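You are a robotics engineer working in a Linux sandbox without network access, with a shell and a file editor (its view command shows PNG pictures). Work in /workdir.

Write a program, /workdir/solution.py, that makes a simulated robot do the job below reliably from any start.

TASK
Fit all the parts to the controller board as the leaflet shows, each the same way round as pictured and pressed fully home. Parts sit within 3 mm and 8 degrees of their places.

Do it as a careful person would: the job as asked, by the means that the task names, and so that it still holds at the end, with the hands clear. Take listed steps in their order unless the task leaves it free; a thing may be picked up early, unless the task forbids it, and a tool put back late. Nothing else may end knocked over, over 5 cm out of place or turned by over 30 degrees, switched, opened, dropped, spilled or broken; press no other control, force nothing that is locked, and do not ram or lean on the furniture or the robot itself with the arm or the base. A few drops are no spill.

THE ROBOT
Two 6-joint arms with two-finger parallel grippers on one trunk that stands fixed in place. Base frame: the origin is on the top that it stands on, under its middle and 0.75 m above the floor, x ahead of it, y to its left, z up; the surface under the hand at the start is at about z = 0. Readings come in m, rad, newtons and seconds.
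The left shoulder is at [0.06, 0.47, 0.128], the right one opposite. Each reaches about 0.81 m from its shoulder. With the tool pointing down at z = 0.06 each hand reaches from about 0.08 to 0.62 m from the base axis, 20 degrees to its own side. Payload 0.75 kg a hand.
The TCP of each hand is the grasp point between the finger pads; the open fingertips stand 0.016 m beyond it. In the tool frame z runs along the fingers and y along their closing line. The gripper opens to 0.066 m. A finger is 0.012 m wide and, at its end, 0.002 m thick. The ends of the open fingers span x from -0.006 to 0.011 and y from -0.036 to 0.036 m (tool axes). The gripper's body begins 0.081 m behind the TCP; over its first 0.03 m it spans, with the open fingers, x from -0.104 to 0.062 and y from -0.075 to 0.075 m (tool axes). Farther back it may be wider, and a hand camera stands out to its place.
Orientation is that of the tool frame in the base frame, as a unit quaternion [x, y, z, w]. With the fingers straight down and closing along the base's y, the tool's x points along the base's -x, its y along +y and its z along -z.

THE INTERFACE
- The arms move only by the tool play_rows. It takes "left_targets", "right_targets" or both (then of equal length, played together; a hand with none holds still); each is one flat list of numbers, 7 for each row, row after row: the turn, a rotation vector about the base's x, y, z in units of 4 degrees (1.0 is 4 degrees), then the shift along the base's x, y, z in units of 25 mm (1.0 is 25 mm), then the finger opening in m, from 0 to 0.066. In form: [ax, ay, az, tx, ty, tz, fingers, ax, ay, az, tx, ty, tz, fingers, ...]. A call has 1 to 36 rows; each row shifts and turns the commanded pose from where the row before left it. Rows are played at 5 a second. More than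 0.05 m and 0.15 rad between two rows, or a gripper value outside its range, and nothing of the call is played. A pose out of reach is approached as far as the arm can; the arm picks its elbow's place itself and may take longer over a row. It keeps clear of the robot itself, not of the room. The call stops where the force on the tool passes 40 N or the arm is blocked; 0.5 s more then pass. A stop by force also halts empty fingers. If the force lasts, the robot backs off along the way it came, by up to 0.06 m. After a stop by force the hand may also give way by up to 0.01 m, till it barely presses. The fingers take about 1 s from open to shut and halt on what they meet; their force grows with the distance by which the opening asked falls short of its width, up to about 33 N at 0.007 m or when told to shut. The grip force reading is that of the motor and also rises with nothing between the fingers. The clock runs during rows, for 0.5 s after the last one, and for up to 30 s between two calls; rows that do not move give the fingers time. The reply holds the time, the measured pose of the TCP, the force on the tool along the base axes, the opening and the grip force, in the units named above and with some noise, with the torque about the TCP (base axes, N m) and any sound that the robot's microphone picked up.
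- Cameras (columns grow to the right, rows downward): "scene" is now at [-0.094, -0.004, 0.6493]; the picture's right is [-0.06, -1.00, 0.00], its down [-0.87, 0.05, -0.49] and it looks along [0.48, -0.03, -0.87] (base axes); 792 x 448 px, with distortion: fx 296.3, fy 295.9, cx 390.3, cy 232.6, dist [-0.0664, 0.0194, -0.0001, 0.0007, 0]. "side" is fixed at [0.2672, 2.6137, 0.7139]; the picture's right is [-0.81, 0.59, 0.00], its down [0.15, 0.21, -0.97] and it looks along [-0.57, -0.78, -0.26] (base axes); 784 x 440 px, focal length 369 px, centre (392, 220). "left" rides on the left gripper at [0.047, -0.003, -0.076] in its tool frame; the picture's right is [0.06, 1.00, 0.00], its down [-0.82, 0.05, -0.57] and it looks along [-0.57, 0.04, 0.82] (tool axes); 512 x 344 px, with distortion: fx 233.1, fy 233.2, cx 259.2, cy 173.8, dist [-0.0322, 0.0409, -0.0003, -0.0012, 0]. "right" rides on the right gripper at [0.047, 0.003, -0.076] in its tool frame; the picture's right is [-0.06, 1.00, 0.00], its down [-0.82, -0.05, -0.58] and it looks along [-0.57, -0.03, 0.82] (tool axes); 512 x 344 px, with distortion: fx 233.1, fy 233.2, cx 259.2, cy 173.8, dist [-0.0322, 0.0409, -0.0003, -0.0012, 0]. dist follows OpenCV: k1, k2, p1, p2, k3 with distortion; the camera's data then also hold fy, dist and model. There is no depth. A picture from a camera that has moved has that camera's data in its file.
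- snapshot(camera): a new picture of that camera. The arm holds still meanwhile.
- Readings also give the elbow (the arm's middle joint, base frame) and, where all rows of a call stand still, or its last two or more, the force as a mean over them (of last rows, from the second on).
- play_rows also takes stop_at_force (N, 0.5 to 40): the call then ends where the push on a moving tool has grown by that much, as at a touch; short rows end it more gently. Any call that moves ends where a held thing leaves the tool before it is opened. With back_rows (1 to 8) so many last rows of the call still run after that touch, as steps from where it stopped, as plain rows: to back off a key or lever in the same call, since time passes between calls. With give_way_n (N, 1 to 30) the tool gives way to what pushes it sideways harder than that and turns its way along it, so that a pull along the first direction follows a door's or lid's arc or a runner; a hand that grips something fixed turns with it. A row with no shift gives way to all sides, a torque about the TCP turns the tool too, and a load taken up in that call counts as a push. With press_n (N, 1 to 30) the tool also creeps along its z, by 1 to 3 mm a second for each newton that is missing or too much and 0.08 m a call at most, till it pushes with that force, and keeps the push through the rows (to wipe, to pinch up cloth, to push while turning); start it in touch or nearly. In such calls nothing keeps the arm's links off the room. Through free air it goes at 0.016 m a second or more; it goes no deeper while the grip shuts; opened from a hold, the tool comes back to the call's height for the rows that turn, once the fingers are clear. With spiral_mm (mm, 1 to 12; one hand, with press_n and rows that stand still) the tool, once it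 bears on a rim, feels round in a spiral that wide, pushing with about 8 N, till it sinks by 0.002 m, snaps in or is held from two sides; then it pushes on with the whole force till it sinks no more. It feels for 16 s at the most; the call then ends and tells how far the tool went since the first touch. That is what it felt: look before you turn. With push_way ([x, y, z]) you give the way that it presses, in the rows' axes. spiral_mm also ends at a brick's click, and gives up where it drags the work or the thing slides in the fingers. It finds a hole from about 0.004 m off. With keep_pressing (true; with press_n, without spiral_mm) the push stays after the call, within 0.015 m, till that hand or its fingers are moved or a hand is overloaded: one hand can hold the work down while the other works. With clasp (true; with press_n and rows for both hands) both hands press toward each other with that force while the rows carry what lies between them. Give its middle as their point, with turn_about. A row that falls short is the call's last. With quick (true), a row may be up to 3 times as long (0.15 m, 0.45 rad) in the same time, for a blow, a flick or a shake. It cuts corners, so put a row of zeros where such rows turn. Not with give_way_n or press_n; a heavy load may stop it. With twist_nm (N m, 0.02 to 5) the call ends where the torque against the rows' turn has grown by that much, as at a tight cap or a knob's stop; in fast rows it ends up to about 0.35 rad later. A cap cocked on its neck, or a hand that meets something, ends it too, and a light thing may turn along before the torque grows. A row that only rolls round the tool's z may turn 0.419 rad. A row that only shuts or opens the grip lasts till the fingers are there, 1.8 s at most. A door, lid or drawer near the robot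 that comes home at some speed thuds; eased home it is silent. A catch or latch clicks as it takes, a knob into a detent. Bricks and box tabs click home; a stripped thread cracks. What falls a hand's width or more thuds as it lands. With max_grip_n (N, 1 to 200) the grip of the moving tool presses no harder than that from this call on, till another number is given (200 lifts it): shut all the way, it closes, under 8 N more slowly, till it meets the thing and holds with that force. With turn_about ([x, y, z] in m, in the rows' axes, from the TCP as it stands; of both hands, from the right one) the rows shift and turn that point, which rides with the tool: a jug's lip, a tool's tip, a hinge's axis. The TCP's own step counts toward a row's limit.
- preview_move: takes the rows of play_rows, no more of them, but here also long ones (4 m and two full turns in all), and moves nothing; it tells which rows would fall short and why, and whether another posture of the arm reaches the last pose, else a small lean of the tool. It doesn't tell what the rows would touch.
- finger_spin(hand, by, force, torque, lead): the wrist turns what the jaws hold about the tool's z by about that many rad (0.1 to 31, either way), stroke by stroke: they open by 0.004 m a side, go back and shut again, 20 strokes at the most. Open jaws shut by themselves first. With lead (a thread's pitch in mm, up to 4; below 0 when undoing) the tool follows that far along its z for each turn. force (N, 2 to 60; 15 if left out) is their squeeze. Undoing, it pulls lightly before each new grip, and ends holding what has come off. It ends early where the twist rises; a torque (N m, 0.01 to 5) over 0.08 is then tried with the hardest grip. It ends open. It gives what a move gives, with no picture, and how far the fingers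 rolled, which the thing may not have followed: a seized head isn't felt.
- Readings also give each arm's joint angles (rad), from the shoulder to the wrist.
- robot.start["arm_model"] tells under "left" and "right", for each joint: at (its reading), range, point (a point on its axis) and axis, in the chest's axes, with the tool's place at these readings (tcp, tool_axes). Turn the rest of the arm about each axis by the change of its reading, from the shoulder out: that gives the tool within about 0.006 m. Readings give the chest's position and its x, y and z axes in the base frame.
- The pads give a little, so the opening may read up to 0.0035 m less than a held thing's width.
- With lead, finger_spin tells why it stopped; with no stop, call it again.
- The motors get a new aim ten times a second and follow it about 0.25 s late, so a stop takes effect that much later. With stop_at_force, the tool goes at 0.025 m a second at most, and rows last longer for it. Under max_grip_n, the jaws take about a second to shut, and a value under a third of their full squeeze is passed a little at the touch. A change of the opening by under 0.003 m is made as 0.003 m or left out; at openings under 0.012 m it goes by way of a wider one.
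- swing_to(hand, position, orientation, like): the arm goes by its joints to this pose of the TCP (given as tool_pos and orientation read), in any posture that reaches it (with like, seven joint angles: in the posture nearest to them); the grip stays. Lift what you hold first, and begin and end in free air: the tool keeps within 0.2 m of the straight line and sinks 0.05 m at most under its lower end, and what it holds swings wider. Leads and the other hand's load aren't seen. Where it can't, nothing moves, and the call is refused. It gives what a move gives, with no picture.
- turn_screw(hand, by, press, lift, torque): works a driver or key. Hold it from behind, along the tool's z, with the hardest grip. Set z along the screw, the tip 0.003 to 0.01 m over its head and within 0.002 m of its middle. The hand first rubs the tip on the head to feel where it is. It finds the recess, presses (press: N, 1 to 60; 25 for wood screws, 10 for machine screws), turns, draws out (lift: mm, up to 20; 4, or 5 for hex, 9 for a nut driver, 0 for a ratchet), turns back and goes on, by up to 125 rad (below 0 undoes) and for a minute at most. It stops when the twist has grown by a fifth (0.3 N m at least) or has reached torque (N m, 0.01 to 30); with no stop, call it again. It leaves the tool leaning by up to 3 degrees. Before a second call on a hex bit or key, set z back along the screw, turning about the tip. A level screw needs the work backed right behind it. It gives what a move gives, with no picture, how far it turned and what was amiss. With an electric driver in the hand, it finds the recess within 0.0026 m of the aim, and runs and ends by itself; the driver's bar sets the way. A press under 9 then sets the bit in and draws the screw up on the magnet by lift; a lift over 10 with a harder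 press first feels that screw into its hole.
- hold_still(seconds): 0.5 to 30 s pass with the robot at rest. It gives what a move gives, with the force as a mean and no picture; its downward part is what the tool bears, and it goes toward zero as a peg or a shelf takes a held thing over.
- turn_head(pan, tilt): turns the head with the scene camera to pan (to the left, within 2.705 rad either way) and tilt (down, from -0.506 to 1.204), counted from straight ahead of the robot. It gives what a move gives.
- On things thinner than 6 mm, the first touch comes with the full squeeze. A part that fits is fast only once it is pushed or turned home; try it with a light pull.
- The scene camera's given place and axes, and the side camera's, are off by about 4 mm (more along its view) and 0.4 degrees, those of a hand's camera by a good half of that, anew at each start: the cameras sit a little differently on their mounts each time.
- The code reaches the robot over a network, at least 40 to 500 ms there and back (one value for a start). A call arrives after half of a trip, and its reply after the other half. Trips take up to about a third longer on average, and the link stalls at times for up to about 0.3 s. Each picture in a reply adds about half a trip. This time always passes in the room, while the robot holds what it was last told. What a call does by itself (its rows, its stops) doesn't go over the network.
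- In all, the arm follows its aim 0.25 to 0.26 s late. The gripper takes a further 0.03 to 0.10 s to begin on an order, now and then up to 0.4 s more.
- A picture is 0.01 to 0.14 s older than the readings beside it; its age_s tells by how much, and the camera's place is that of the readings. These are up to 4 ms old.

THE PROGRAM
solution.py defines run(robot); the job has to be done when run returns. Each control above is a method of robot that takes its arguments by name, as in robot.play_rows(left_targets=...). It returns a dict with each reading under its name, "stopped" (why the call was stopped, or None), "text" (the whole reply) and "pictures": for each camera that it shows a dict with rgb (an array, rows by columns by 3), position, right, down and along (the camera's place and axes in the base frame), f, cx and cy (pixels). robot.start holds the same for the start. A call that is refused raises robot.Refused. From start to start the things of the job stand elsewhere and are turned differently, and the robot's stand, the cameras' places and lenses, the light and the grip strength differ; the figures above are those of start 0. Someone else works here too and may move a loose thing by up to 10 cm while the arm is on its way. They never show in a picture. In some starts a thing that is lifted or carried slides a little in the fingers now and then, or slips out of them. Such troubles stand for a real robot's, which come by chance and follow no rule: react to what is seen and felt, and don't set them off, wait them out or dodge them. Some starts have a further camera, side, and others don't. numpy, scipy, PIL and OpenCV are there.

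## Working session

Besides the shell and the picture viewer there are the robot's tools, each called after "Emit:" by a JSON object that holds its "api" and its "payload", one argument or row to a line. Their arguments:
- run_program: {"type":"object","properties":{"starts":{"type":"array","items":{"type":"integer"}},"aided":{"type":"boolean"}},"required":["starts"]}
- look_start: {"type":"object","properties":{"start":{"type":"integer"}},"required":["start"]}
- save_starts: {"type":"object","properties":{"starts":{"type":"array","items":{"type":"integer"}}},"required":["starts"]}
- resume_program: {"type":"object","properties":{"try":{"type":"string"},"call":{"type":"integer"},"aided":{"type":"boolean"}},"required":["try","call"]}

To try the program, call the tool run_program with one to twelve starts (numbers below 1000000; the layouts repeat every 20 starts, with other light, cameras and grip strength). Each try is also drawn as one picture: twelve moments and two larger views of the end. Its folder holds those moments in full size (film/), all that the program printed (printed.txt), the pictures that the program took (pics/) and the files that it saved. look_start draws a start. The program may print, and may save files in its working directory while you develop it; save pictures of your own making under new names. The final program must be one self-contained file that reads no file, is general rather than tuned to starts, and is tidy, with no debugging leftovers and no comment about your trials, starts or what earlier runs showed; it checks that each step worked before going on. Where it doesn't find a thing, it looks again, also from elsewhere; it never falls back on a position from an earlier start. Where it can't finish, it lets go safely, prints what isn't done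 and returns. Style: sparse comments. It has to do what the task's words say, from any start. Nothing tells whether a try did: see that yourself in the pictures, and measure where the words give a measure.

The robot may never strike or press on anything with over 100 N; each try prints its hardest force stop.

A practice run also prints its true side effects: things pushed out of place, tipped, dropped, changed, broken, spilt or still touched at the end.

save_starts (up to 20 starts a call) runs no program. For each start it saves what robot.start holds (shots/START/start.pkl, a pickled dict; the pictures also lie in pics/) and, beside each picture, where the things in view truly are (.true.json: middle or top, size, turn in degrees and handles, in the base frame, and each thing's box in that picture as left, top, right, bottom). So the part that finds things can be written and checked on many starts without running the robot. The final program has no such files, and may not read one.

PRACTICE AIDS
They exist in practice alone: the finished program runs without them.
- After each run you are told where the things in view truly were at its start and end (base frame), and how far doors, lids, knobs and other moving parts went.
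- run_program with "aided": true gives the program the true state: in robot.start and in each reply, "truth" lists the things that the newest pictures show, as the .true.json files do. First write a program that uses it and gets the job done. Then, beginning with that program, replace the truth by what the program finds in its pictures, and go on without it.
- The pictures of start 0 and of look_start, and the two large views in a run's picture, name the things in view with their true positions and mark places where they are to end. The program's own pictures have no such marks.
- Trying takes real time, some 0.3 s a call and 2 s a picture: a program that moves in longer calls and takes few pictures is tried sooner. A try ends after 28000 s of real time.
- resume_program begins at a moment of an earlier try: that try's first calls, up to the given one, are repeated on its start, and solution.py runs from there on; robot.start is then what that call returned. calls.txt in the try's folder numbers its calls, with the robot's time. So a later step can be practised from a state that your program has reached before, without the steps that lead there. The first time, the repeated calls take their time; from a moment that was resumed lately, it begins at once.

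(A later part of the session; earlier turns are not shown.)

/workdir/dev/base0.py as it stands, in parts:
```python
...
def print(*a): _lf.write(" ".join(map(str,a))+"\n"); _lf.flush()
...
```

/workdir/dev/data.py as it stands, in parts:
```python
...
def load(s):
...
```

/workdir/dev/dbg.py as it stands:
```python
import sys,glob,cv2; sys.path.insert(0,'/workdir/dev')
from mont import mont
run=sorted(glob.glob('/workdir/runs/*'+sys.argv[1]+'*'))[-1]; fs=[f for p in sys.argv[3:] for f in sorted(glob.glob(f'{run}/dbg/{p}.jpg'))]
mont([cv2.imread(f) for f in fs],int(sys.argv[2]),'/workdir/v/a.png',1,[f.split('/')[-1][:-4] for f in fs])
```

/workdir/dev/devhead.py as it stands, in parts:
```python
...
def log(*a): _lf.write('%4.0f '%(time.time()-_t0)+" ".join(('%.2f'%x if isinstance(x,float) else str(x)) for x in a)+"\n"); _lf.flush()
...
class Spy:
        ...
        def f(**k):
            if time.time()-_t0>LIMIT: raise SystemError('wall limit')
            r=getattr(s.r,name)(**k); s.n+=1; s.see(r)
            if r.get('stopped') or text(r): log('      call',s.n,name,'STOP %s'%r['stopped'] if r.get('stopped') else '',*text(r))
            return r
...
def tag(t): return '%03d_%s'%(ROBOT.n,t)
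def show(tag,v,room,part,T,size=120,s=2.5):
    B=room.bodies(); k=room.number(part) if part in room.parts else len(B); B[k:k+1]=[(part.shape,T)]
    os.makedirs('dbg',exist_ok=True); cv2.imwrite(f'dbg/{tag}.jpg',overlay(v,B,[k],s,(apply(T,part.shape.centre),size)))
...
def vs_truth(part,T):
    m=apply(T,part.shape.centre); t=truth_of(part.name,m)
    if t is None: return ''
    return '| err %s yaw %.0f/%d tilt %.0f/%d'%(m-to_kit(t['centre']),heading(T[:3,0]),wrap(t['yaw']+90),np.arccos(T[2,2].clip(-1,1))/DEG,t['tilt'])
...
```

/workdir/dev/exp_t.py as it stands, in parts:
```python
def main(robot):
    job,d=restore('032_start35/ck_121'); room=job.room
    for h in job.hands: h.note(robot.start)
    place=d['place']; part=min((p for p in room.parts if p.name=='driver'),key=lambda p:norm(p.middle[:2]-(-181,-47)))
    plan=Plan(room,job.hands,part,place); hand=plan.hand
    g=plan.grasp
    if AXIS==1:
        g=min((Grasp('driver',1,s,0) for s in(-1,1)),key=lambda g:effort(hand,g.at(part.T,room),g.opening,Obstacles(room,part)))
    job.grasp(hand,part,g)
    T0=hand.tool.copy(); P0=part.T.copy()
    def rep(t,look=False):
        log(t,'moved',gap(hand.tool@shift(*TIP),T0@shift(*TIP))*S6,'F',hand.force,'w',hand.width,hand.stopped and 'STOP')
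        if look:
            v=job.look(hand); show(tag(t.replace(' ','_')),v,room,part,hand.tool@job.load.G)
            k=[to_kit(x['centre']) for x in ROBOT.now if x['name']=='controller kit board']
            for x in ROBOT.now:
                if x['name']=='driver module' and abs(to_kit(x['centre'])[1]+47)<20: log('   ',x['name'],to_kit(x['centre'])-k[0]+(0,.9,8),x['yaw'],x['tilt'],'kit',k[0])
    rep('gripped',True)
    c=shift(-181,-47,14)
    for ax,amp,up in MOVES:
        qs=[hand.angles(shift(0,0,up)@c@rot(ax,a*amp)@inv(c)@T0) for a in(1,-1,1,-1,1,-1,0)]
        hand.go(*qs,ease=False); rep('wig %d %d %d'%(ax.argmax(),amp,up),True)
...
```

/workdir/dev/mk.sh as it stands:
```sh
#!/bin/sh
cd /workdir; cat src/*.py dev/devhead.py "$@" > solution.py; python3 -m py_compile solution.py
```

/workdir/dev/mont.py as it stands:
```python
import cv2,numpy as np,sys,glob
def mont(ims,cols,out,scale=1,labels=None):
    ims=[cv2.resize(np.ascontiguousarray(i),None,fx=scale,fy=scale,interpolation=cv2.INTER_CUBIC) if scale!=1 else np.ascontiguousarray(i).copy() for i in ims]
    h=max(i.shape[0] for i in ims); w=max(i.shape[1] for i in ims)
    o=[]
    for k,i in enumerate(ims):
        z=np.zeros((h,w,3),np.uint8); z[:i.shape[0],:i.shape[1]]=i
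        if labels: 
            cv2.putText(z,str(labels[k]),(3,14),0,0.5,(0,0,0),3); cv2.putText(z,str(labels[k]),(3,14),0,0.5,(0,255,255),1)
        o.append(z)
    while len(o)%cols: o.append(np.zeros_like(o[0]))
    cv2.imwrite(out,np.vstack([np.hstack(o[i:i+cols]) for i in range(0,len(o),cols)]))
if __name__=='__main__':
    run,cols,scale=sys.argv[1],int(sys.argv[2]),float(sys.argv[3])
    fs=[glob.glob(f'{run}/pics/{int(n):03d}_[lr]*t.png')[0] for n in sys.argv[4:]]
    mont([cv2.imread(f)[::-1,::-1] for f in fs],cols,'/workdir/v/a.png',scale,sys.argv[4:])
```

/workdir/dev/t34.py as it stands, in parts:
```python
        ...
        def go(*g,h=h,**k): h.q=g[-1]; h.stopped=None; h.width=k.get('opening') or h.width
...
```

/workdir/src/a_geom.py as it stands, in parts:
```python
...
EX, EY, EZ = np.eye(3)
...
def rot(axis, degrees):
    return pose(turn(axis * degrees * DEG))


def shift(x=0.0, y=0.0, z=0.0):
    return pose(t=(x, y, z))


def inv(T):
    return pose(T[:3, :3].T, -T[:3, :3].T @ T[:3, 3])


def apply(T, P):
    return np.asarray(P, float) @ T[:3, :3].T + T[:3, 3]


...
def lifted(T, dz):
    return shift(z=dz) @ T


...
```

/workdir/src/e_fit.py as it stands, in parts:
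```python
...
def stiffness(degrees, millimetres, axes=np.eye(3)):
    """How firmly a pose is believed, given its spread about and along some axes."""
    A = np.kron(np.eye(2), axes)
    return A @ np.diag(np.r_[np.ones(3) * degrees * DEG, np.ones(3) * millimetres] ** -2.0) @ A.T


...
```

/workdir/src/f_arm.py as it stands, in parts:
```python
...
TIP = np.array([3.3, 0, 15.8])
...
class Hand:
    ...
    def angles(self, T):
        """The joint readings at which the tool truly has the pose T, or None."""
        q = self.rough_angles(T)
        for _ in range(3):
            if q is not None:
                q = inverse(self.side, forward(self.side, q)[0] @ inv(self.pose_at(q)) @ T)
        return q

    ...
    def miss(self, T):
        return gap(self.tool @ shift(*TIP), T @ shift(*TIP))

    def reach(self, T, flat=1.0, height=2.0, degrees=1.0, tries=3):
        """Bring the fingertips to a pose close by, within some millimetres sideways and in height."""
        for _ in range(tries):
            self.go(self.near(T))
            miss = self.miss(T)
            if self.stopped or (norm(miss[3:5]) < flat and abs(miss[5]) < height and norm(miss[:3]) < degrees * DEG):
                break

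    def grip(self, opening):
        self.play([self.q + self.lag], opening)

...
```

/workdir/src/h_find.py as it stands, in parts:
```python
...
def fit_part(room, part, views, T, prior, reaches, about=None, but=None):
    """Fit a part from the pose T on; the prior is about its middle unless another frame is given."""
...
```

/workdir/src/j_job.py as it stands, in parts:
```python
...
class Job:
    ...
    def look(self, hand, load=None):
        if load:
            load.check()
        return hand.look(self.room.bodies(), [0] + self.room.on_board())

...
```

```bash
cd /workdir && cat runs/034_start35/log.txt | cut -c1-200
```

```text
  10   seen 0.64 kit 0.62 moved [-0.  -0.4  0.3] | err [-1.  -0.6  0.8] yaw -178/-178 tilt 2/4
  10   ways 147.71 62.78
  18   gripped 19.10 of 20.20 miss [-0.3  0.2 -0.  -0.3 -0.1 -0.2]
  18 gripped moved [0. 0. 0. 0. 0. 0.] F [-7.8 -4.3  0.2] w 19.10 None
  19     driver module [-180.   -47.1   22. ] 92.00 4 kit [-0.   0.9  8. ]
  28 wig 0 8 4 moved [ 0.1 -0.   0.2  0.4 -2.   2.5] F [ 9.6  5.6 -2.7] w 17.80 None
  30     driver module [-180.   -48.1   23. ] 93.00 5 kit [-0.  -0.1  8. ]
  43 wig 0 12 5 moved [-0.6 -0.  -0.2  0.5 -0.7  4.5] F [ 9.9  5.8 -3.5] w 17.80 None
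  44     driver module [-180.   -48.1   23. ] 93.00 5 kit [-0.  -0.1  8. ]
  60 wig 2 8 5 moved [ 0.4 -0.  -0.5  0.6 -0.9  4.7] F [ 7.7  3.4 -8.6] w 17.80 None
  61     driver module [-179.   -48.1   23. ] 93.00 5 kit [-1.  -1.1  8. ]
  79 wig 1 6 5 moved [-0.   0.3  0.1 -1.9 -0.9  6.8] F [-11.9  -7.3   0.1] w 12.80 None
  81     driver module [-179.   -48.1   23. ] 93.00 5 kit [-1.  -1.1  8. ]
  98 wig 1 9 6 moved [-0.1  0.4 -0.1 -1.1  0.5  6.2] F [-13.1  -7.3   0.8] w 13.00 None
 100     driver module [-179.   -48.1   23. ] 93.00 5 kit [-1.  -1.1  8. ]
 115 wig 1 9 6 moved [ 0.  -0.1 -0.  -0.8  0.8  5.9] F [-13.7  -8.1   2. ] w 13.20 None
 117     driver module [-179.   -48.1   23. ] 93.00 4 kit [-0.  -1.1  8. ]
 117 END calls 141 t 376.90 cpu 5.14 threads 1 2 vm
```

```bash
cd /workdir && python3 - <<'EOF'
s=open('dev/exp_t.py').read()
i=s.index("    c=shift(-181")
s=s[:i]+'''    c=shift(-176,-47,16)
    for a in(8,16,24,32,40):
        hand.go(hand.angles(c@rot(EY,a)@inv(c)@T0)); rep('rockY %d'%a,True)
    hand.go(hand.angles(shift(0,0,4)@c@rot(EY,20)@inv(c)@T0)); rep('up',True)
    hand.go(hand.angles(shift(0,0,6)@T0)); rep('up',True)
AXIS=0
'''
open('dev/exp_t.py','w').write(s)
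EOF
dev/mk.sh dev/exp_t.py
```

```text
(no output)
```

Emit:
{"api": "resume_program", "payload": {
  "try": "032_start35",
  "call": 121,
  "aided": true
}}

```text
start 35: the program ran to its end; ended at 352 s after 22 calls; force stops 0; side effects: cb driver0 is still touched; picture: runs/035_start35/film.png
truly, at the start (base frame, m): processor module middle [0.331, 0.202, 0.014], turned 2.0 degrees; driver module middle [0.277, 0.11, 0.023], turned 92.0 degrees; driver module middle [0.404, 0.157, 0.014], turned -37.0 degrees; driver module middle [0.379, 0.251, 0.008], turned -154.0 degrees; plug-in relay middle [0.323, -0.394, 0.008], turned 32.0 degrees; plug-in relay middle [0.338, -0.203, 0.014], turned -96.0 degrees; blade fuse middle [0.382, 0.056, 0.008], turned 163.0 degrees; blade fuse middle [0.3, 0.051, 0.008], turned 147.0 degrees; terminal plug middle [0.409, -0.239, 0.013], turned 177.0 degrees; terminal plug middle [0.273, -0.4, 0.007], turned 65.0 degrees; terminal plug middle [0.417, -0.314, 0.013], turned 14.0 degrees; power plug middle [0.37, -0.368, 0.006], turned -167.0 degrees; controller board middle [0.325, -0.07, 0.023], turned -90.0 degrees; controller kit board middle [0.325, -0.07, 0.008], turned -90.0 degrees; controller leaflet middle [0.595, 0.048, 0.133], turned -90.0 degrees; test lead middle [0.288, 0.437, 0.009]
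truly, at the end (base frame, m): driver module middle [0.277, 0.108, 0.024], turned 92.0 degrees; driver module middle [0.405, 0.157, 0.014], turned -37.0 degrees; plug-in relay middle [0.323, -0.394, 0.008], turned 32.0 degrees; blade fuse middle [0.3, 0.051, 0.008], turned 147.0 degrees; terminal plug middle [0.409, -0.239, 0.013], turned 177.0 degrees; terminal plug middle [0.273, -0.4, 0.007], turned 65.0 degrees; terminal plug middle [0.418, -0.314, 0.013], turned 14.0 degrees; power plug middle [0.37, -0.368, 0.006], turned -159.0 degrees; controller kit board middle [0.325, -0.07, 0.008], turned -90.0 degrees; controller board middle [0.325, -0.07, 0.023], turned -90.0 degrees; controller leaflet middle [0.595, 0.048, 0.133], turned -90.0 degrees; turntable kit board middle [0.365, -0.07, -0.207], turned -90.0 degrees; test lead middle [0.288, 0.437, 0.009]; test lead middle [0.204, 0.437, 0.009]; shirt tub middle [0.355, -0.605, 0.04], turned 180.0 degrees; brown mailer left inner wall middle [0.34, 0.227, -0.27], turned to 0.0 degrees (shut 90.0, open 0.0)
truly, parts that move: brown mailer left inner wall turns from 90 (shut) to 0 (open) degrees: 0 at the start, 0 to 0 on the way, 0 at the end
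```

```bash
cd /workdir && cat runs/035_start35/log.txt | cut -c1-200;  python3 dev/dbg.py 035_start35 4 '*'
```

```text
   9   seen 0.64 kit 0.62 moved [-0.  -0.4  0.3] | err [-1.  -0.6  0.8] yaw -178/-178 tilt 2/4
  10   ways 147.91 63.68
  18   gripped 19.10 of 20.20 miss [-0.5  0.4  0.3 -0.2 -1.5 -0.6]
  18 gripped moved [0. 0. 0. 0. 0. 0.] F [-6.8 -3.4 -0.2] w 19.10 None
  19     driver module [-180.   -47.1   22. ] 92.00 4 kit [-0.   0.9  8. ]
  22 rockY 8 moved [-0.   8.1 -0.3  0.4  0.  -0.6] F [-9.7 -4.9 -0.9] w 19.30 None
  23     driver module [-179.   -47.1   22. ] 92.00 5 kit [-0.   0.9  8. ]
  27 rockY 16 moved [ 0.1 15.7 -0.2  0.6  0.3  0.7] F [-8.4 -3.7 -0.4] w 19.70 None
  28     driver module [-179.   -47.1   23. ] 92.00 7 kit [-0.   0.9  8. ]
  33 rockY 24 moved [-0.4 24.  -0.2  0.8  0.1  2.5] F [-14.3  -5.8   0.7] w 21.00 None
  34     driver module [-178.   -47.1   23. ] 92.00 10 kit [-0.   0.9  8. ]
  37 rockY 32 moved [ 0.1 32.5  0.1  1.7  0.5  4.6] F [-20.   -8.    3.2] w 22.10 None
  38     driver module [-178.   -47.1   24. ] 92.00 13 kit [-0.   0.9  8. ]
  41 rockY 40 moved [-0.3 40.1 -0.2  2.3  0.6  6.2] F [-22.2 -10.5   7.8] w 22.70 None
  42     driver module [-177.   -46.1   24. ] 92.00 15 kit [-0.   0.9  8. ]
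  46 up moved [ 0.9 19.5 -0.1  3.8  0.8  8.3] F [5.7 3.5 7.4] w 17.60 None
  47     driver module [-177.   -46.1   24. ] 92.00 16 kit [-0.   0.9  8. ]
  51 up moved [ 0.4 -0.1 -0.4  1.3  0.3  7.3] F [3.4 2.8 7.9] w 14.50 None
  53     driver module [-178.   -47.1   24. ] 92.00 11 kit [-0.   0.9  8. ]
  53 END calls 143 t 352.20 cpu 4.22 threads 1 2 vm
```

View /workdir/v/a.png

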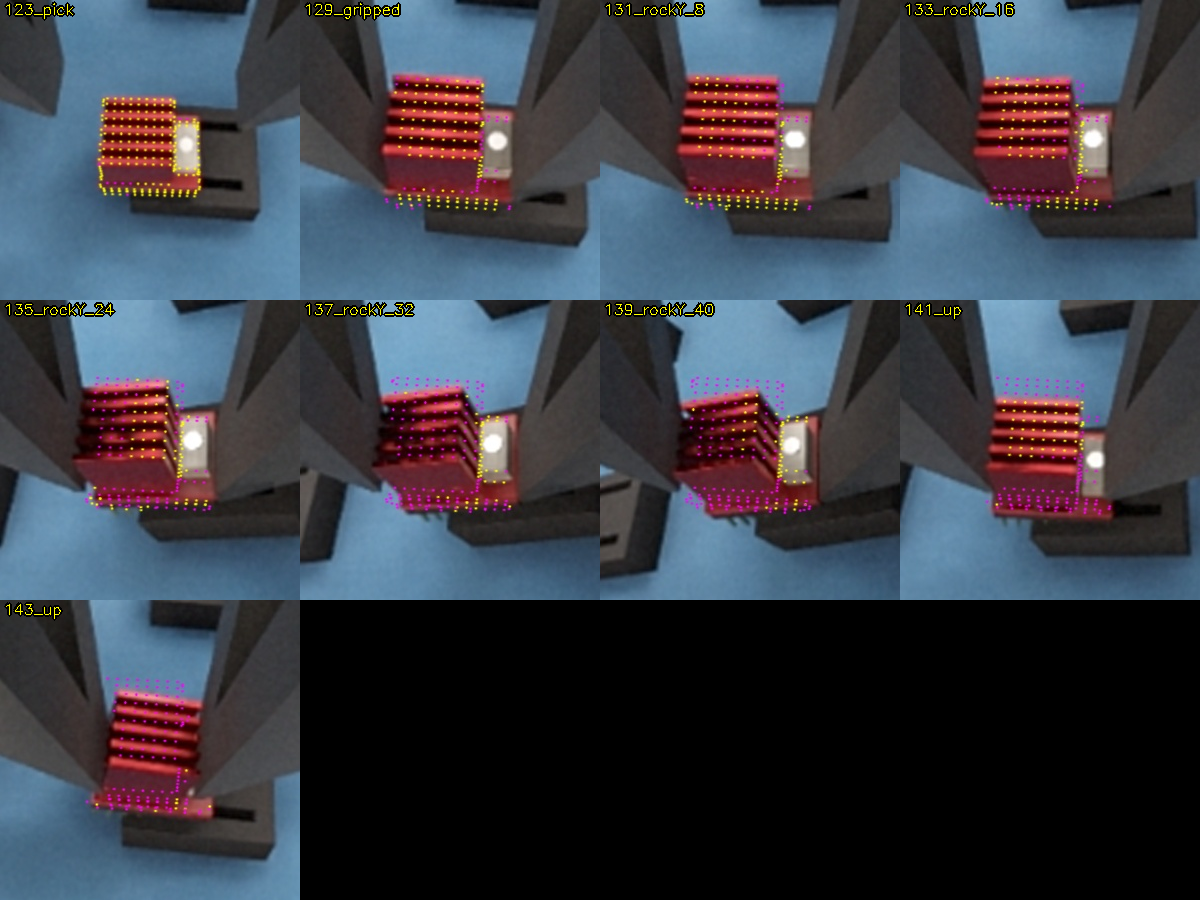

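```bash
cd /workdir && python3 - <<'EOF'
s=open('dev/exp_t.py').read()
i=s.index("    c=shift(-176")
s=s[:i]+'''    c=shift(-181,-47,16)
    up=0
    for a in(12,24,0,-12,-24,0,24,-24,0):
        up=hand.miss(T0)[5]+3 if a==0 else up+.5
        hand.go(hand.angles(shift(0,0,up+1)@c@rot(EX,a)@inv(c)@T0)); rep('rockX %d'%a,True)
AXIS=1
'''
open('dev/exp_t.py','w').write(s)
EOF
dev/mk.sh dev/exp_t.py
```

```text
(no output)
```

Emit:
{"api": "resume_program", "payload": {
  "try": "032_start35",
  "call": 121,
  "aided": true
}}

```text
start 35: the program ran to its end; ended at 361 s after 27 calls; force stops 0; side effects: none; picture: runs/036_start35/film.png
truly, at the start (base frame, m): processor module middle [0.331, 0.202, 0.014], turned 2.0 degrees; driver module middle [0.277, 0.11, 0.023], turned 92.0 degrees; driver module middle [0.404, 0.157, 0.014], turned -37.0 degrees; driver module middle [0.379, 0.251, 0.008], turned -154.0 degrees; plug-in relay middle [0.323, -0.394, 0.008], turned 32.0 degrees; plug-in relay middle [0.338, -0.203, 0.014], turned -96.0 degrees; blade fuse middle [0.382, 0.056, 0.008], turned 163.0 degrees; blade fuse middle [0.3, 0.051, 0.008], turned 147.0 degrees; terminal plug middle [0.409, -0.239, 0.013], turned 177.0 degrees; terminal plug middle [0.273, -0.4, 0.007], turned 65.0 degrees; terminal plug middle [0.417, -0.314, 0.013], turned 14.0 degrees; power plug middle [0.37, -0.368, 0.006], turned -167.0 degrees; controller board middle [0.325, -0.07, 0.023], turned -90.0 degrees; controller kit board middle [0.325, -0.07, 0.008], turned -90.0 degrees; controller leaflet middle [0.595, 0.048, 0.133], turned -90.0 degrees; test lead middle [0.288, 0.437, 0.009]
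truly, at the end (base frame, m): driver module middle [0.276, 0.11, 0.022], turned 92.0 degrees; driver module middle [0.403, 0.157, 0.014], turned -36.0 degrees; plug-in relay middle [0.323, -0.394, 0.008], turned 32.0 degrees; plug-in relay middle [0.338, -0.203, 0.014], turned -96.0 degrees; terminal plug middle [0.409, -0.239, 0.013], turned 177.0 degrees; terminal plug middle [0.273, -0.4, 0.007], turned 65.0 degrees; terminal plug middle [0.417, -0.313, 0.013], turned 14.0 degrees; power plug middle [0.37, -0.368, 0.006], turned 166.0 degrees; controller board middle [0.324, -0.07, 0.023], turned -90.0 degrees; controller kit board middle [0.324, -0.07, 0.008], turned -90.0 degrees; controller leaflet middle [0.595, 0.048, 0.133], turned -90.0 degrees; test lead middle [0.288, 0.437, 0.009]; turntable kit board middle [0.365, -0.07, -0.207], turned -90.0 degrees; shirt tub middle [0.355, -0.605, 0.04], turned 180.0 degrees; orange t-shirt middle [0.365, -0.614, 0.039], its own corners (two of the hem, then the upper outer ends) [[0.37, -0.533, 0.006], [0.388, -0.609, 0.005], [0.267, -0.63, 0.005], [0.438, -0.553, 0.007]], the middle of its top edge [0.312, -0.706, 0.006], 17% lying open; test lead middle [0.204, 0.437, 0.009]
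truly, parts that move: brown mailer left inner wall turns from 90 (shut) to 0 (open) degrees: 0 at the start, 0 to 0 on the way, 0 at the end
```

```bash
cd /workdir && cat runs/036_start35/log.txt | cut -c1-200
```

```text
   5   seen 0.52 kit 0.54 moved [-0.  -0.2  0.2] | err [-1.  -0.4  0.7] yaw -178/-178 tilt 2/4
   5   ways 128.95 106.21
  15   gripped 12.00 of 12.80 miss [0.2 0.1 0.  1.8 0.1 1.4]
  15 gripped moved [0. 0. 0. 0. 0. 0.] F [-7.5 -4.9 -0.3] w 12.00 None
  16     driver module [-180.   -47.1   22. ] 92.00 4 kit [-0.   0.9  8. ]
  21 rockX 12 moved [11.9 -0.7  0.6 -0.6  0.5  0.2] F [15.   8.6 -5.7] w 12.60 None
  22     driver module [-180.   -47.1   22. ] 92.00 5 kit [-0.   0.9  8. ]
  26 rockX 24 moved [24.2  0.1  0.5 -0.9 -0.4  2. ] F [ 9.3  8.2 -7.7] w 13.40 None
  27     driver module [-180.   -48.1   23. ] 92.00 5 kit [-0.   0.9  8. ]
  33 rockX 0 moved [ 0.1  0.2 -0.3 -1.6 -0.5  5.1] F [-6.5 -2.5 -4.3] w 11.80 None
  34     driver module [-181.   -48.1   23. ] 92.00 5 kit [-0.   0.9  8. ]
  38       call 137 play_rows STOP stopped in row 4 (left hand): the held thing left the tool; the commanded pose is now the measured one
  38 rockX -12 moved [-12.    0.1  -0.4   0.9  -2.6   7.7] F [-1.  -1.7 -0.1] w 0.00 STOP
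  39     driver module [-181.   -47.1   23. ] 92.00 5 kit [-0.  -0.1  8. ]
  44 rockX -24 moved [-24.4   0.2  -0.5   2.2  -0.5   7.4] F [-9.9 -9.5  4.8] w 0.00 None
  45     driver module [-180.   -47.1   23. ] 92.00 4 kit [-0.  -0.1  8. ]
  49 rockX 0 moved [ 0.3 -0.2  0.5 -2.1  6.   9. ] F [11.5  6.6 -2.8] w 0.00 None
  50     driver module [-180.   -47.1   23. ] 92.00 4 kit [-0.  -0.1  8. ]
  53 rockX 24 moved [24.1  0.3 -0.3 -1.1 -4.2 11.8] F [11.3  3.  -3.4] w 0.00 None
  54     driver module [-180.   -47.1   23. ] 92.00 4 kit [-0.  -0.1  8. ]
  59 rockX -24 moved [-23.9  -0.    0.6   0.5   3.3  12.1] F [-8.3 -7.5  0.3] w 0.00 None
  60     driver module [-180.   -47.1   22. ] 92.00 4 kit [-0.  -0.1  8. ]
  64 rockX 0 moved [-0.3  0.3 -0.2  1.1  0.6 16.2] F [11.6  6.8 -2.8] w 0.00 None
  65     driver module [-180.   -47.1   22. ] 92.00 4 kit [-0.  -0.1  8. ]
  65 END calls 148 t 360.80 cpu 5.38 threads 1 2 vm
```

```bash
cd /workdir && python3 - <<'EOF'
s=open('dev/exp_t.py').read()
i=s.index("    c=shift(-181")
s=s[:i]+'''    for cyc,(pre,to) in enumerate([(0,36),(10,46),(-15,-45),(0,40),(10,46)]):
        if cyc:
            hand.grip(g.opening+4)
            hand.go(hand.angles(lifted(hand.tool,14)),hand.angles(lifted(T0,18)),ease=False); v=job.look(hand)
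            fit=max((fit_part(room,part,[v],part.T@shift(z=5)@rot(EY,a)@shift(z=-5),stiffness(np.array([2,8,2]),np.array([3,2,2])),(8,6,4,3,2,2)) for a in(0,-12,12)),key=lambda f:f.support)
            part.T=fit.T; log('fit',fit.quality,part.middle,vs_truth(part,part.T)); show(tag('fit'),v,room,part,part.T)
            m=shift(*apply(part.T,g.middle)); T=m@rot(EY,pre)@shift(*-apply(P0,g.middle))@T0
            hand.reach(lifted(T,10),2,3,2); hand.reach(T,1.2,1.3,1.5); hand.grip(0); rep('regrip')
        T=hand.tool; m=shift(*apply(T,TIP))
        for k in(.35,.7,1):
            hand.go(hand.angles(m@rot(EY,(to-pre)*k)@inv(m)@T)); rep('rock %d'%(pre+(to-pre)*k),k==1)
AXIS=0
'''
open('dev/exp_t.py','w').write(s)
EOF
dev/mk.sh dev/exp_t.py
```

```text
(no output)
```

Emit:
{"api": "resume_program", "payload": {
  "try": "032_start35",
  "call": 121,
  "aided": true
}}

```text
start 35: the program ran to its end; ended at 409 s after 52 calls; force stops 0; side effects: none; picture: runs/037_start35/film.png
truly, at the start (base frame, m): processor module middle [0.331, 0.202, 0.014], turned 2.0 degrees; driver module middle [0.277, 0.11, 0.023], turned 92.0 degrees; driver module middle [0.404, 0.157, 0.014], turned -37.0 degrees; driver module middle [0.379, 0.251, 0.008], turned -154.0 degrees; plug-in relay middle [0.323, -0.394, 0.008], turned 32.0 degrees; plug-in relay middle [0.338, -0.203, 0.014], turned -96.0 degrees; blade fuse middle [0.382, 0.056, 0.008], turned 163.0 degrees; blade fuse middle [0.3, 0.051, 0.008], turned 147.0 degrees; terminal plug middle [0.409, -0.239, 0.013], turned 177.0 degrees; terminal plug middle [0.273, -0.4, 0.007], turned 65.0 degrees; terminal plug middle [0.417, -0.314, 0.013], turned 14.0 degrees; power plug middle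 [0.37, -0.368, 0.006], turned -167.0 degrees; controller board middle [0.325, -0.07, 0.023], turned -90.0 degrees; controller kit board middle [0.325, -0.07, 0.008], turned -90.0 degrees; controller leaflet middle [0.595, 0.048, 0.133], turned -90.0 degrees; test lead middle [0.288, 0.437, 0.009]
truly, at the end (base frame, m): plug-in relay middle [0.323, -0.394, 0.008], turned 32.0 degrees; terminal plug middle [0.409, -0.239, 0.013], turned 177.0 degrees; terminal plug middle [0.273, -0.4, 0.007], turned 65.0 degrees; terminal plug middle [0.417, -0.314, 0.013], turned 14.0 degrees; power plug middle [0.37, -0.368, 0.006], turned 172.0 degrees; controller kit board middle [0.325, -0.07, 0.008], turned -90.0 degrees; controller board middle [0.325, -0.07, 0.023], turned -90.0 degrees; turntable kit board middle [0.365, -0.07, -0.207], turned -90.0 degrees; controller leaflet middle [0.595, 0.048, 0.133], turned -90.0 degrees; shirt tub middle [0.355, -0.605, 0.04], turned 180.0 degrees; brown mailer left inner wall middle [0.34, 0.227, -0.27], turned to 0.0 degrees (shut 90.0, open 0.0); orange t-shirt middle [0.365, -0.614, 0.039], its own corners (two of the hem, then the upper outer ends) [[0.37, -0.533, 0.006], [0.388, -0.609, 0.005], [0.267, -0.63, 0.005], [0.438, -0.553, 0.007]], the middle of its top edge [0.312, -0.706, 0.006], 17% lying open; test lead middle [0.288, 0.437, 0.009]; test lead middle [0.204, 0.437, 0.009]; test lead middle [0.372, 0.437, 0.009]; test lead middle [0.456, 0.437, 0.009]
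truly, parts that move: brown mailer left inner wall turns from 90 (shut) to 0 (open) degrees: 0 at the start, 0 to 0 on the way, 0 at the end
```

```bash
cd /workdir && cat runs/037_start35/log.txt | cut -c1-200;  python3 dev/dbg.py 037_start35 4 '*'
```

```text
  10   seen 0.64 kit 0.62 moved [-0.  -0.4  0.3] | err [-1.  -0.6  0.8] yaw -178/-178 tilt 2/4
  11   ways 147.91 63.68
  18   gripped 19.30 of 20.20 miss [ 0.2 -0.   0.4 -0.3  0.6 -1.9]
  18 gripped moved [0. 0. 0. 0. 0. 0.] F [-1.3 -0.8  4.6] w 19.30 None
  20     driver module [-180.   -47.1   22. ] 92.00 4 kit [-0.   0.9  8. ]
  24 rock 12 moved [-0.6 12.4 -0.3  0.4 -0.2  1. ] F [-9.1 -4.2  0.9] w 19.50 None
  29 rock 25 moved [ 0.2 25.4 -0.3  0.8  0.   4.1] F [-11.1  -4.6   5.8] w 21.60 None
  33 rock 36 moved [ 0.3 36.3 -0.1  1.7 -0.1  6.7] F [-10.9  -6.8  19.4] w 22.90 None
  34     driver module [-178.   -47.1   23. ] 92.00 11 kit [-0.   0.9  8. ]
  45 fit 0.52 [-179.5  -47.9   24.2] | err [-1.5 -0.8  1.2] yaw -177/-178 tilt 11/11
  53 regrip moved [ 0.3 10.  -0.6  0.8 -0.6  1.5] F [0.2 0.  6.3] w 19.30 None
  56 rock 22 moved [ 0.1 22.  -0.3  1.5 -0.4  3.3] F [-10.4  -4.4  -0.3] w 19.70 None
  61 rock 35 moved [ 0.3 35.2 -0.7  2.1 -0.3  6.1] F [-10.6  -3.8   7.2] w 22.10 None
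  66 rock 46 moved [ 0.8 45.7 -0.7  3.6 -0.2  8.5] F [-7.3 -4.9 18. ] w 22.90 None
  67     driver module [-177.   -47.1   24. ] 92.00 19 kit [-0.   0.9  8. ]
  81 fit 0.12 [-176.1  -48.4   25.3] | err [-20.1 -28.3   9.3] yaw -176/144 tilt 15/120
  86 regrip moved [ -0.2 -15.1   0.    4.   -1.3   1.2] F [-1.  -0.7  2.7] w 0.00 None
  89 rock -25 moved [ -0.1 -25.8   0.    5.   -0.7   2.6] F [ 8.3  6.1 -3.1] w 0.00 None
  91 rock -36 moved [ -0.  -36.2   0.2   4.4  -0.4   1.8] F [ 7.2  7.3 -4.4] w 0.00 None
  93 rock -45 moved [  0.1 -45.1   0.    4.3  -1.8   2.3] F [1.8 0.5 3.4] w 0.00 None
 103 fit 0.19 [-172.8  -49.2   27.7] | err [-16.8 -29.1  11.7] yaw -175/144 tilt 17/120
 113 regrip moved [-0.1  0.2  0.1  8.2 -1.4  6.1] F [-9.1 -4.7  0.1] w 0.00 None
 114 rock 14 moved [ 0.2 14.1  0.1  7.3 -0.8  6.3] F [-11.   -4.2  -1.1] w 0.00 None
 116 rock 28 moved [-0.5 28.   0.2  7.5 -2.1  4.9] F [-12.6  -5.4   1.2] w 0.00 None
 118 rock 40 moved [ 0.1 40.4 -0.2  9.  -0.4  5.9] F [-14.2  -6.6   1.2] w 0.00 None
 127 fit 0.17 [-172.6  -49.5   29.8] | err [-16.6 -29.4  13.8] yaw -177/144 tilt 14/120
 134 regrip moved [ 0.3 10.  -0.   7.  -1.5  5.1] F [-4.9 -2.1  1.3] w 0.00 None
 136 rock 22 moved [ 0.  22.5 -0.4  7.2 -2.8  7.4] F [-12.5  -5.8  -0.2] w 0.00 None
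 138 rock 35 moved [ 0.4 35.3 -0.1  7.7 -1.1  4.6] F [-13.2  -5.9   0.2] w 0.00 None
 140 rock 46 moved [ 0.1 45.9 -0.   7.3 -1.9  4.5] F [-16.   -6.1   1.1] w 0.00 None
 141 END calls 173 t 408.80 cpu 6.74 threads 1 2 vm
```

View /workdir/v/a.png

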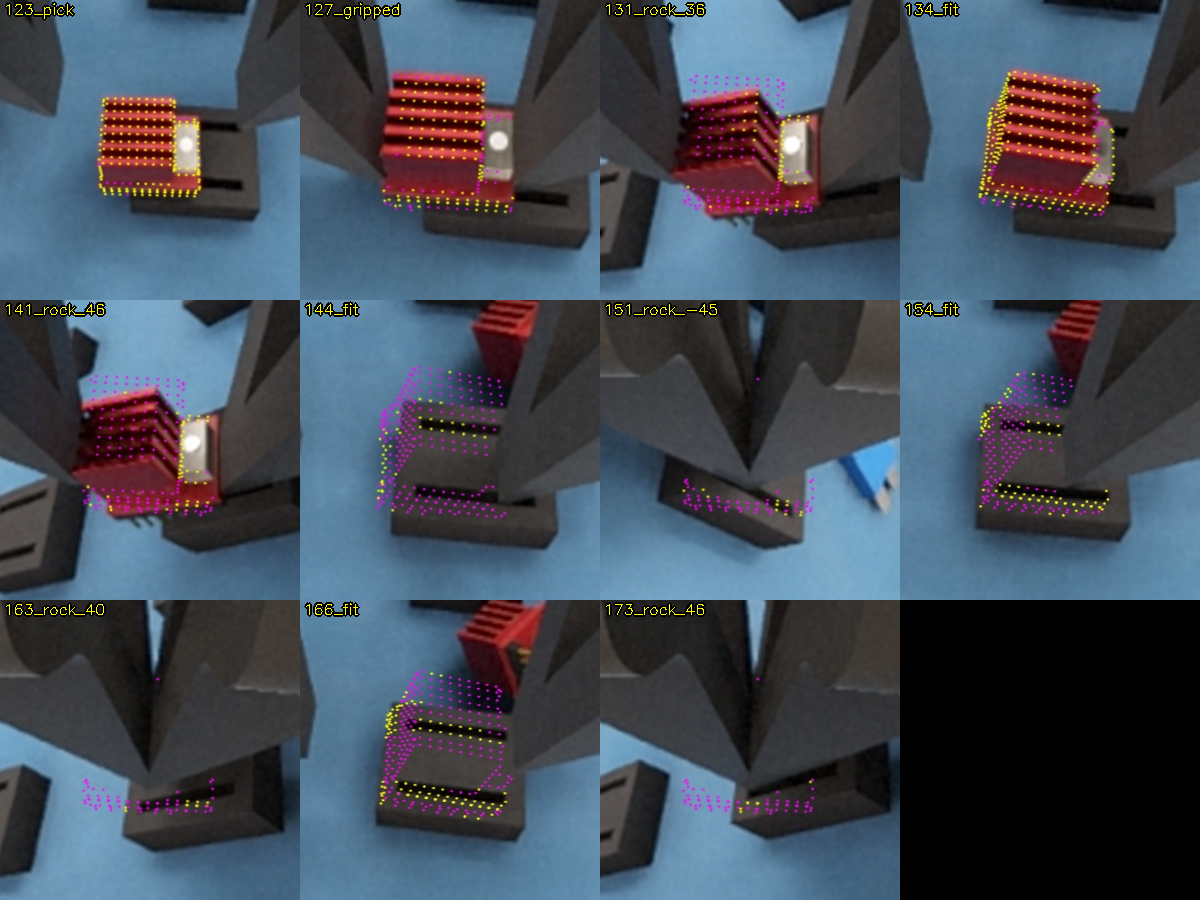

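```bash
cd /workdir && sed -n 1,22p runs/032_start30/log.txt | cut -c1-170; grep -nE "TROUBLE|route|END" runs/032_start30/log.txt | cut -c1-150 | head -30; python3 - <<'EOF'
import pickle,glob,numpy as np
np.set_printoptions(precision=0,suppress=True)
d=pickle.load(open(sorted(glob.glob('runs/032_start30/ck_*'),key=lambda s:int(s.split('_')[-1][:-4]))[0],'rb'))
k=[np.array(t['centre'][:2])*1000 for t in d['truth'] if t['name']=='controller kit board'][0]
print(k)
for t in d['truth']:
    c=t['centre']; print(t['name'],np.array([-(c[1]*1000-k[1]),c[0]*1000-k[0]+.9,c[2]*1000]),t.get('yaw'),t.get('tilt'))
EOF
```

```text
 135   examine ['processor'] [-129.  -24.   13.] 2 processor q 0.44 share 0.53 face 5 | err [-0.5 -0.2 -0.3] yaw 85/85 tilt 0/0
 168   examine ['relay'] [192.  18.  13.] 2 relay q 0.60 share 0.67 face 3 | err [ 1.3  0.7 -0. ] yaw -85/-85 tilt 90/90
 203   examine ['relay'] [267. -57.  13.] 2 relay q 0.62 share 0.67 face 3 | err [ 0.8 -0.6 -0. ] yaw 83/83 tilt 90/90
 250   examine ['driver', 'red fuse'] [-123.   36.   13.] 2 red fuse q 0.67 share 0.81 face 3 | err [-0.7  0.1  0.4] yaw -167/-167 tilt 90/90
 318   examine ['driver'] [-168.  -42.   13.] 2 driver q 0.62 share 0.59 face 5 | err [-1.1  0.  -0.4] yaw -0/0 tilt 0/0
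 356   examine ['driver'] [-315.   66.   13.] 2 driver q 0.52 share 0.56 face 0 | err [ 0.   1.  -0.6] yaw -132/-132 tilt 93/94
 395   examine ['driver'] [-324.    9.   13.] 2 driver q 0.56 share 0.57 face 4 | err [ 0.3  0.2 -1. ] yaw -153/-153 tilt 180/180
 423   examine ['blue fuse'] [-222.   48.   13.] 2 blue fuse q 0.63 share 0.70 face 3 | err [-0.7  0.2  0.2] yaw -9/-9 tilt 90/90
 454   examine ['terminal'] [138.  63.  13.] 2 terminal q 0.57 share 0.83 face 3 | err [ 0.6  0.3 -0.1] yaw 94/94 tilt 90/90
 479   examine ['terminal'] [270.  30.  13.] 2 terminal q 0.46 share 0.83 face 3 | err [ 0.6 -0.2  0.2] yaw 78/77 tilt 90/90
 511   examine ['terminal'] [216. -24.  13.] 2 terminal q 0.60 share 0.81 face 3 | err [ 1.7  0.4 -0.2] yaw 127/126 tilt 90/90
 534   examine ['knob'] [ 102. -102.   13.] 2 knob q 0.83 share 0.47 face 5 | err [ 0.3 -0.5  0.6] yaw 0/20 tilt 0/0
 574   examine ['power'] [309.  78.  13.] 2 power q 0.12 share -0.01 face 3 | err [-5.3 55.5  0.8] yaw 151/23 tilt 90/90
 596   examine ['power'] [ 9. -6. 13.] 2 power q 0.16 share -0.32 face 3 | err [-319.5  -30.3   23.2] yaw -30/23 tilt 90/90
 614   examine ['power'] [ -9. -12.  13.] 2 power q 0.31 share -0.31 face 5 | err [-325.8  -47.1   35.2] yaw -177/23 tilt 2/90
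 615 PLAN ('processor', -55, 0) [-133.5  -10.3   13.7] face 5 cost 0.13 left (0, 1, 0, 10, 0) None call 105
 634   seen 0.50 kit 0.59 moved [ 0.1 -0.3  0.3] | err [-0.4 -0.4 -0. ] yaw 85/85 tilt 0/0
 634   ways 120.35 47.16
 649   gripped 43.00 of 44.00 miss [-0.2 -0.2 -0.   1.3 -0.7  1.2]
 672   in hand 0.48  0.48 [-0.1 -0.2 -0.3 -0.8 -0.5 -1.1] | err [-1.1 -0.2  0.2] yaw 0/0 tilt 0/0
 681     peck [ 2.4 -0. ] -> [ 3.1 -1.   8.4] F 4
 690     peck [ 2.4 -0. ] -> [ 3.3  0.7 -0.3] F 5
62:1115     route left free 1.00 -90 q [-1.2  0.6  1.6 -1.   0.8  1.7]
139:2068     route right free 1.00 0 q [ 1.6  0.2  2.2 -1.1  0.7 -1.1]
188:2426 TROUBLE doesn't latch call 411
198:2518 TROUBLE has shifted in the fingers call 433
319:3518     route right free 0.20 90 q [ 1.5  0.4  1.3  0.   1.5 -0.3]
320:3527     route right free 0.15 90 q [ 0.7 -0.5  2.2  0.   1.4  0.7]
321:3527 TROUBLE no free way call 701
322:3531     route right free 0.15 90 q [ 0.7 -0.5  2.2  0.   1.4  0.7]
323:3531 TROUBLE no free way call 702
324:3534     route right free 0.15 90 q [ 0.7 -0.5  2.2  0.   1.4  0.7]
325:3534 TROUBLE no free way call 703
326:3537     route right free 0.15 90 q [ 0.7 -0.5  2.2  0.   1.4  0.7]
327:3537 TROUBLE no free way call 704
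328:3541     route right free 0.15 90 q [ 0.7 -0.5  2.2  0.   1.4  0.7]
329:3541 TROUBLE no free way call 705
330:3545     route right free 0.15 90 q [ 0.7 -0.5  2.2  0.   1.4  0.7]
331:3545 TROUBLE no free way call 706
332:3549     route right free 0.15 90 q [ 0.7 -0.5  2.2  0.   1.4  0.7]
333:3549 TROUBLE no free way call 707
334:3552     route right free 0.15 90 q [ 0.7 -0.5  2.2  0.   1.4  0.7]
335:3552 TROUBLE no free way call 708
337:3556     route right free 0.15 90 q [1.1 0.1 2.1 0.  1.  1.1]
338:3556 TROUBLE no free way call 709
339:3560     route right free 0.15 90 q [ 0.8 -0.   2.2  0.6  0.9 -1.6]
340:3560 TROUBLE no free way call 710
341:3564     route right free 0.15 90 q [ 0.8 -0.   2.2  0.6  0.9 -1.6]
342:3564 TROUBLE no free way call 711
343:3567     route right free 0.15 90 q [ 0.8 -0.   2.2  0.6  0.9 -1.6]
344:3567 TROUBLE no free way call 712
345:3570     route right free 0.15 90 q [ 0.8 -0.   2.2  0.6  0.9 -1.6]
[325. -70.]
processor module [-133.  -10.   14.] -5.0 0
driver module [-320.   62.   10.] 138.0 94
driver module [-170.  -45.   22.] -90.0 0
driver module [-322.    8.   12.] 117.0 180
plug-in relay [261. -53.  14.] -7.0 90
plug-in relay [200.  20.  14.] -175.0 90
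blade fuse [-121.   32.    8.] 103.0 90
blade fuse [-220.   51.    8.] -99.0 90
terminal plug [269.  30.  13.] -13.0 90
terminal plug [138.  61.  13.] 4.0 90
terminal plug [213. -25.  13.] 36.0 90
power plug [313.  79.   6.] -95.0 90
speed knob [ 105. -102.   14.] -70.0 0
controller board [-0.  1. 23.] -90.0 0
controller kit board [-0.  1.  8.] -90.0 0
controller leaflet [ 18. 266. 133.] -88.0 0
```

```bash
cd /workdir && ls runs/032_start30/dbg | head -16 | tr '\n' ' '; cat dev/t34.py; cat dev/rp.py; python3 dev/dbg.py 032_start30 3 '09*exam*' '10*exam*'
```

```text
044_exam.jpg 049_exam.jpg 054_exam.jpg 059_exam.jpg 063_exam.jpg 067_exam.jpg 071_exam.jpg 075_exam.jpg 080_exam.jpg 084_exam.jpg 088_exam.jpg 092_exam.jpg 097_exam.jpg 101_exam.jpg 105_exam.jpg 108_pick.jpg from lib import *
import lib; lib.log=print; lib.S6=np.array([57.3]*3+[1]*3)
def restore(path):
    d=pickle.load(open('/workdir/runs/'+path+'.pkl','rb')); job=Job.__new__(Job); job.rig=Rig(); job.rig.__dict__.update(d['rig']); job.room=Room(job.rig)
    job.room.board,job.room.leaflet=d['board'],d['leaflet']; job.hands=[]
    for p in d['parts']: q=Part(p['name'],p['T']); q.__dict__.update(p); job.room.parts.append(q)
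    for s in d['hands']: h=Hand.__new__(Hand); h.__dict__.update(s); h.rig=job.rig; job.hands.append(h)
    job.active={h.side:h for h in job.hands}.get(d['active']); job.sweeps=1; job.load=None; return job,d
def fake(job):
    for h in job.hands:
        def go(*g,h=h,**k): h.q=g[-1]; h.stopped=None; h.width=k.get('opening') or h.width
        h.go=go
if __name__=='__main__':
  import os,random
  random.seed(1); fs=glob.glob('/workdir/runs/030_start12/ck_*.pkl')+[f for f in glob.glob('/workdir/runs/030_start9/ck_*.pkl') if int(f.split('_')[-1][:-4])<620]
  for f in fs:
    job,d=restore(f[14:-4])
    if d['load']: continue
    fake(job); place=d['place']; part=min([p for p in job.room.parts if p.name==place[0] and not p.place],key=lambda p:norm(p.middle[:2]-place[1:])-1000*p.handled)
    pl=Plan(job.room,job.hands,part,place); h=pl.hand
    try:
        job.travel(h,lifted(pl.grasp.at(part.T,job.room),30),pl.grasp.opening); h.q=h.angles(pl.grasp.at(part.T,job.room)); h.width=pl.grasp.width; L=Load(h,part,pl.grasp); job.lift(h,30)
        goal=pl.stopover if pl.stopover is not None else lifted(seat(place),5); job.travel(h,lifted(goal,25)@inv(L.G),load=L); part.T=goal; job.park(h)
    except Trouble as e: print(f,place,e)
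    if place[0]=='power' or pl.cost>3: print(place,part.middle,pl.cost,h.side,pl.grasp.key,goal[:3,3])
from t34 import *
import re,os
NOM={}
st=pickle.load(open('/workdir/shots/0/start.pkl','rb'))
for s in ('left','right'): NOM[s]=inv(tp(st,s))@View(st['pictures'][s]).T
def pics(run):
    calls=[l.split() for l in open(f'/workdir/runs/{run}/calls.txt')]; sn=[int(c[0]) for c in calls if c[-1]=='snapshot']
    fs=sorted([f for f in glob.glob(f'/workdir/runs/{run}/pics/*.png') if not os.path.basename(f).startswith('000')],key=lambda f:int(os.path.basename(f).split('_')[0]))
    assert len(sn)==len(fs),(len(sn),len(fs)); return dict(zip(sn,fs))
def relook(job,f,width):
    side=f.split('_')[-1][:-4]; d=json.load(open(f[:-3]+'json')); d['rgb']=cv2.imread(f)[...,::-1]; h=[h for h in job.hands if h.side==side][0]
    h.q=inverse(side,View(d).T@inv(NOM[side])); h.width=width
    class R:
        def snapshot(s,camera): return dict(pictures={side:d})
    h.robot=R(); return h,job.look(h)
def plans(run,pat):
    for l in open(f'/workdir/runs/{run}/log.txt'):
        if 'PLAN' in l and re.search(pat,l): yield int(l.split()[-1]),l
```

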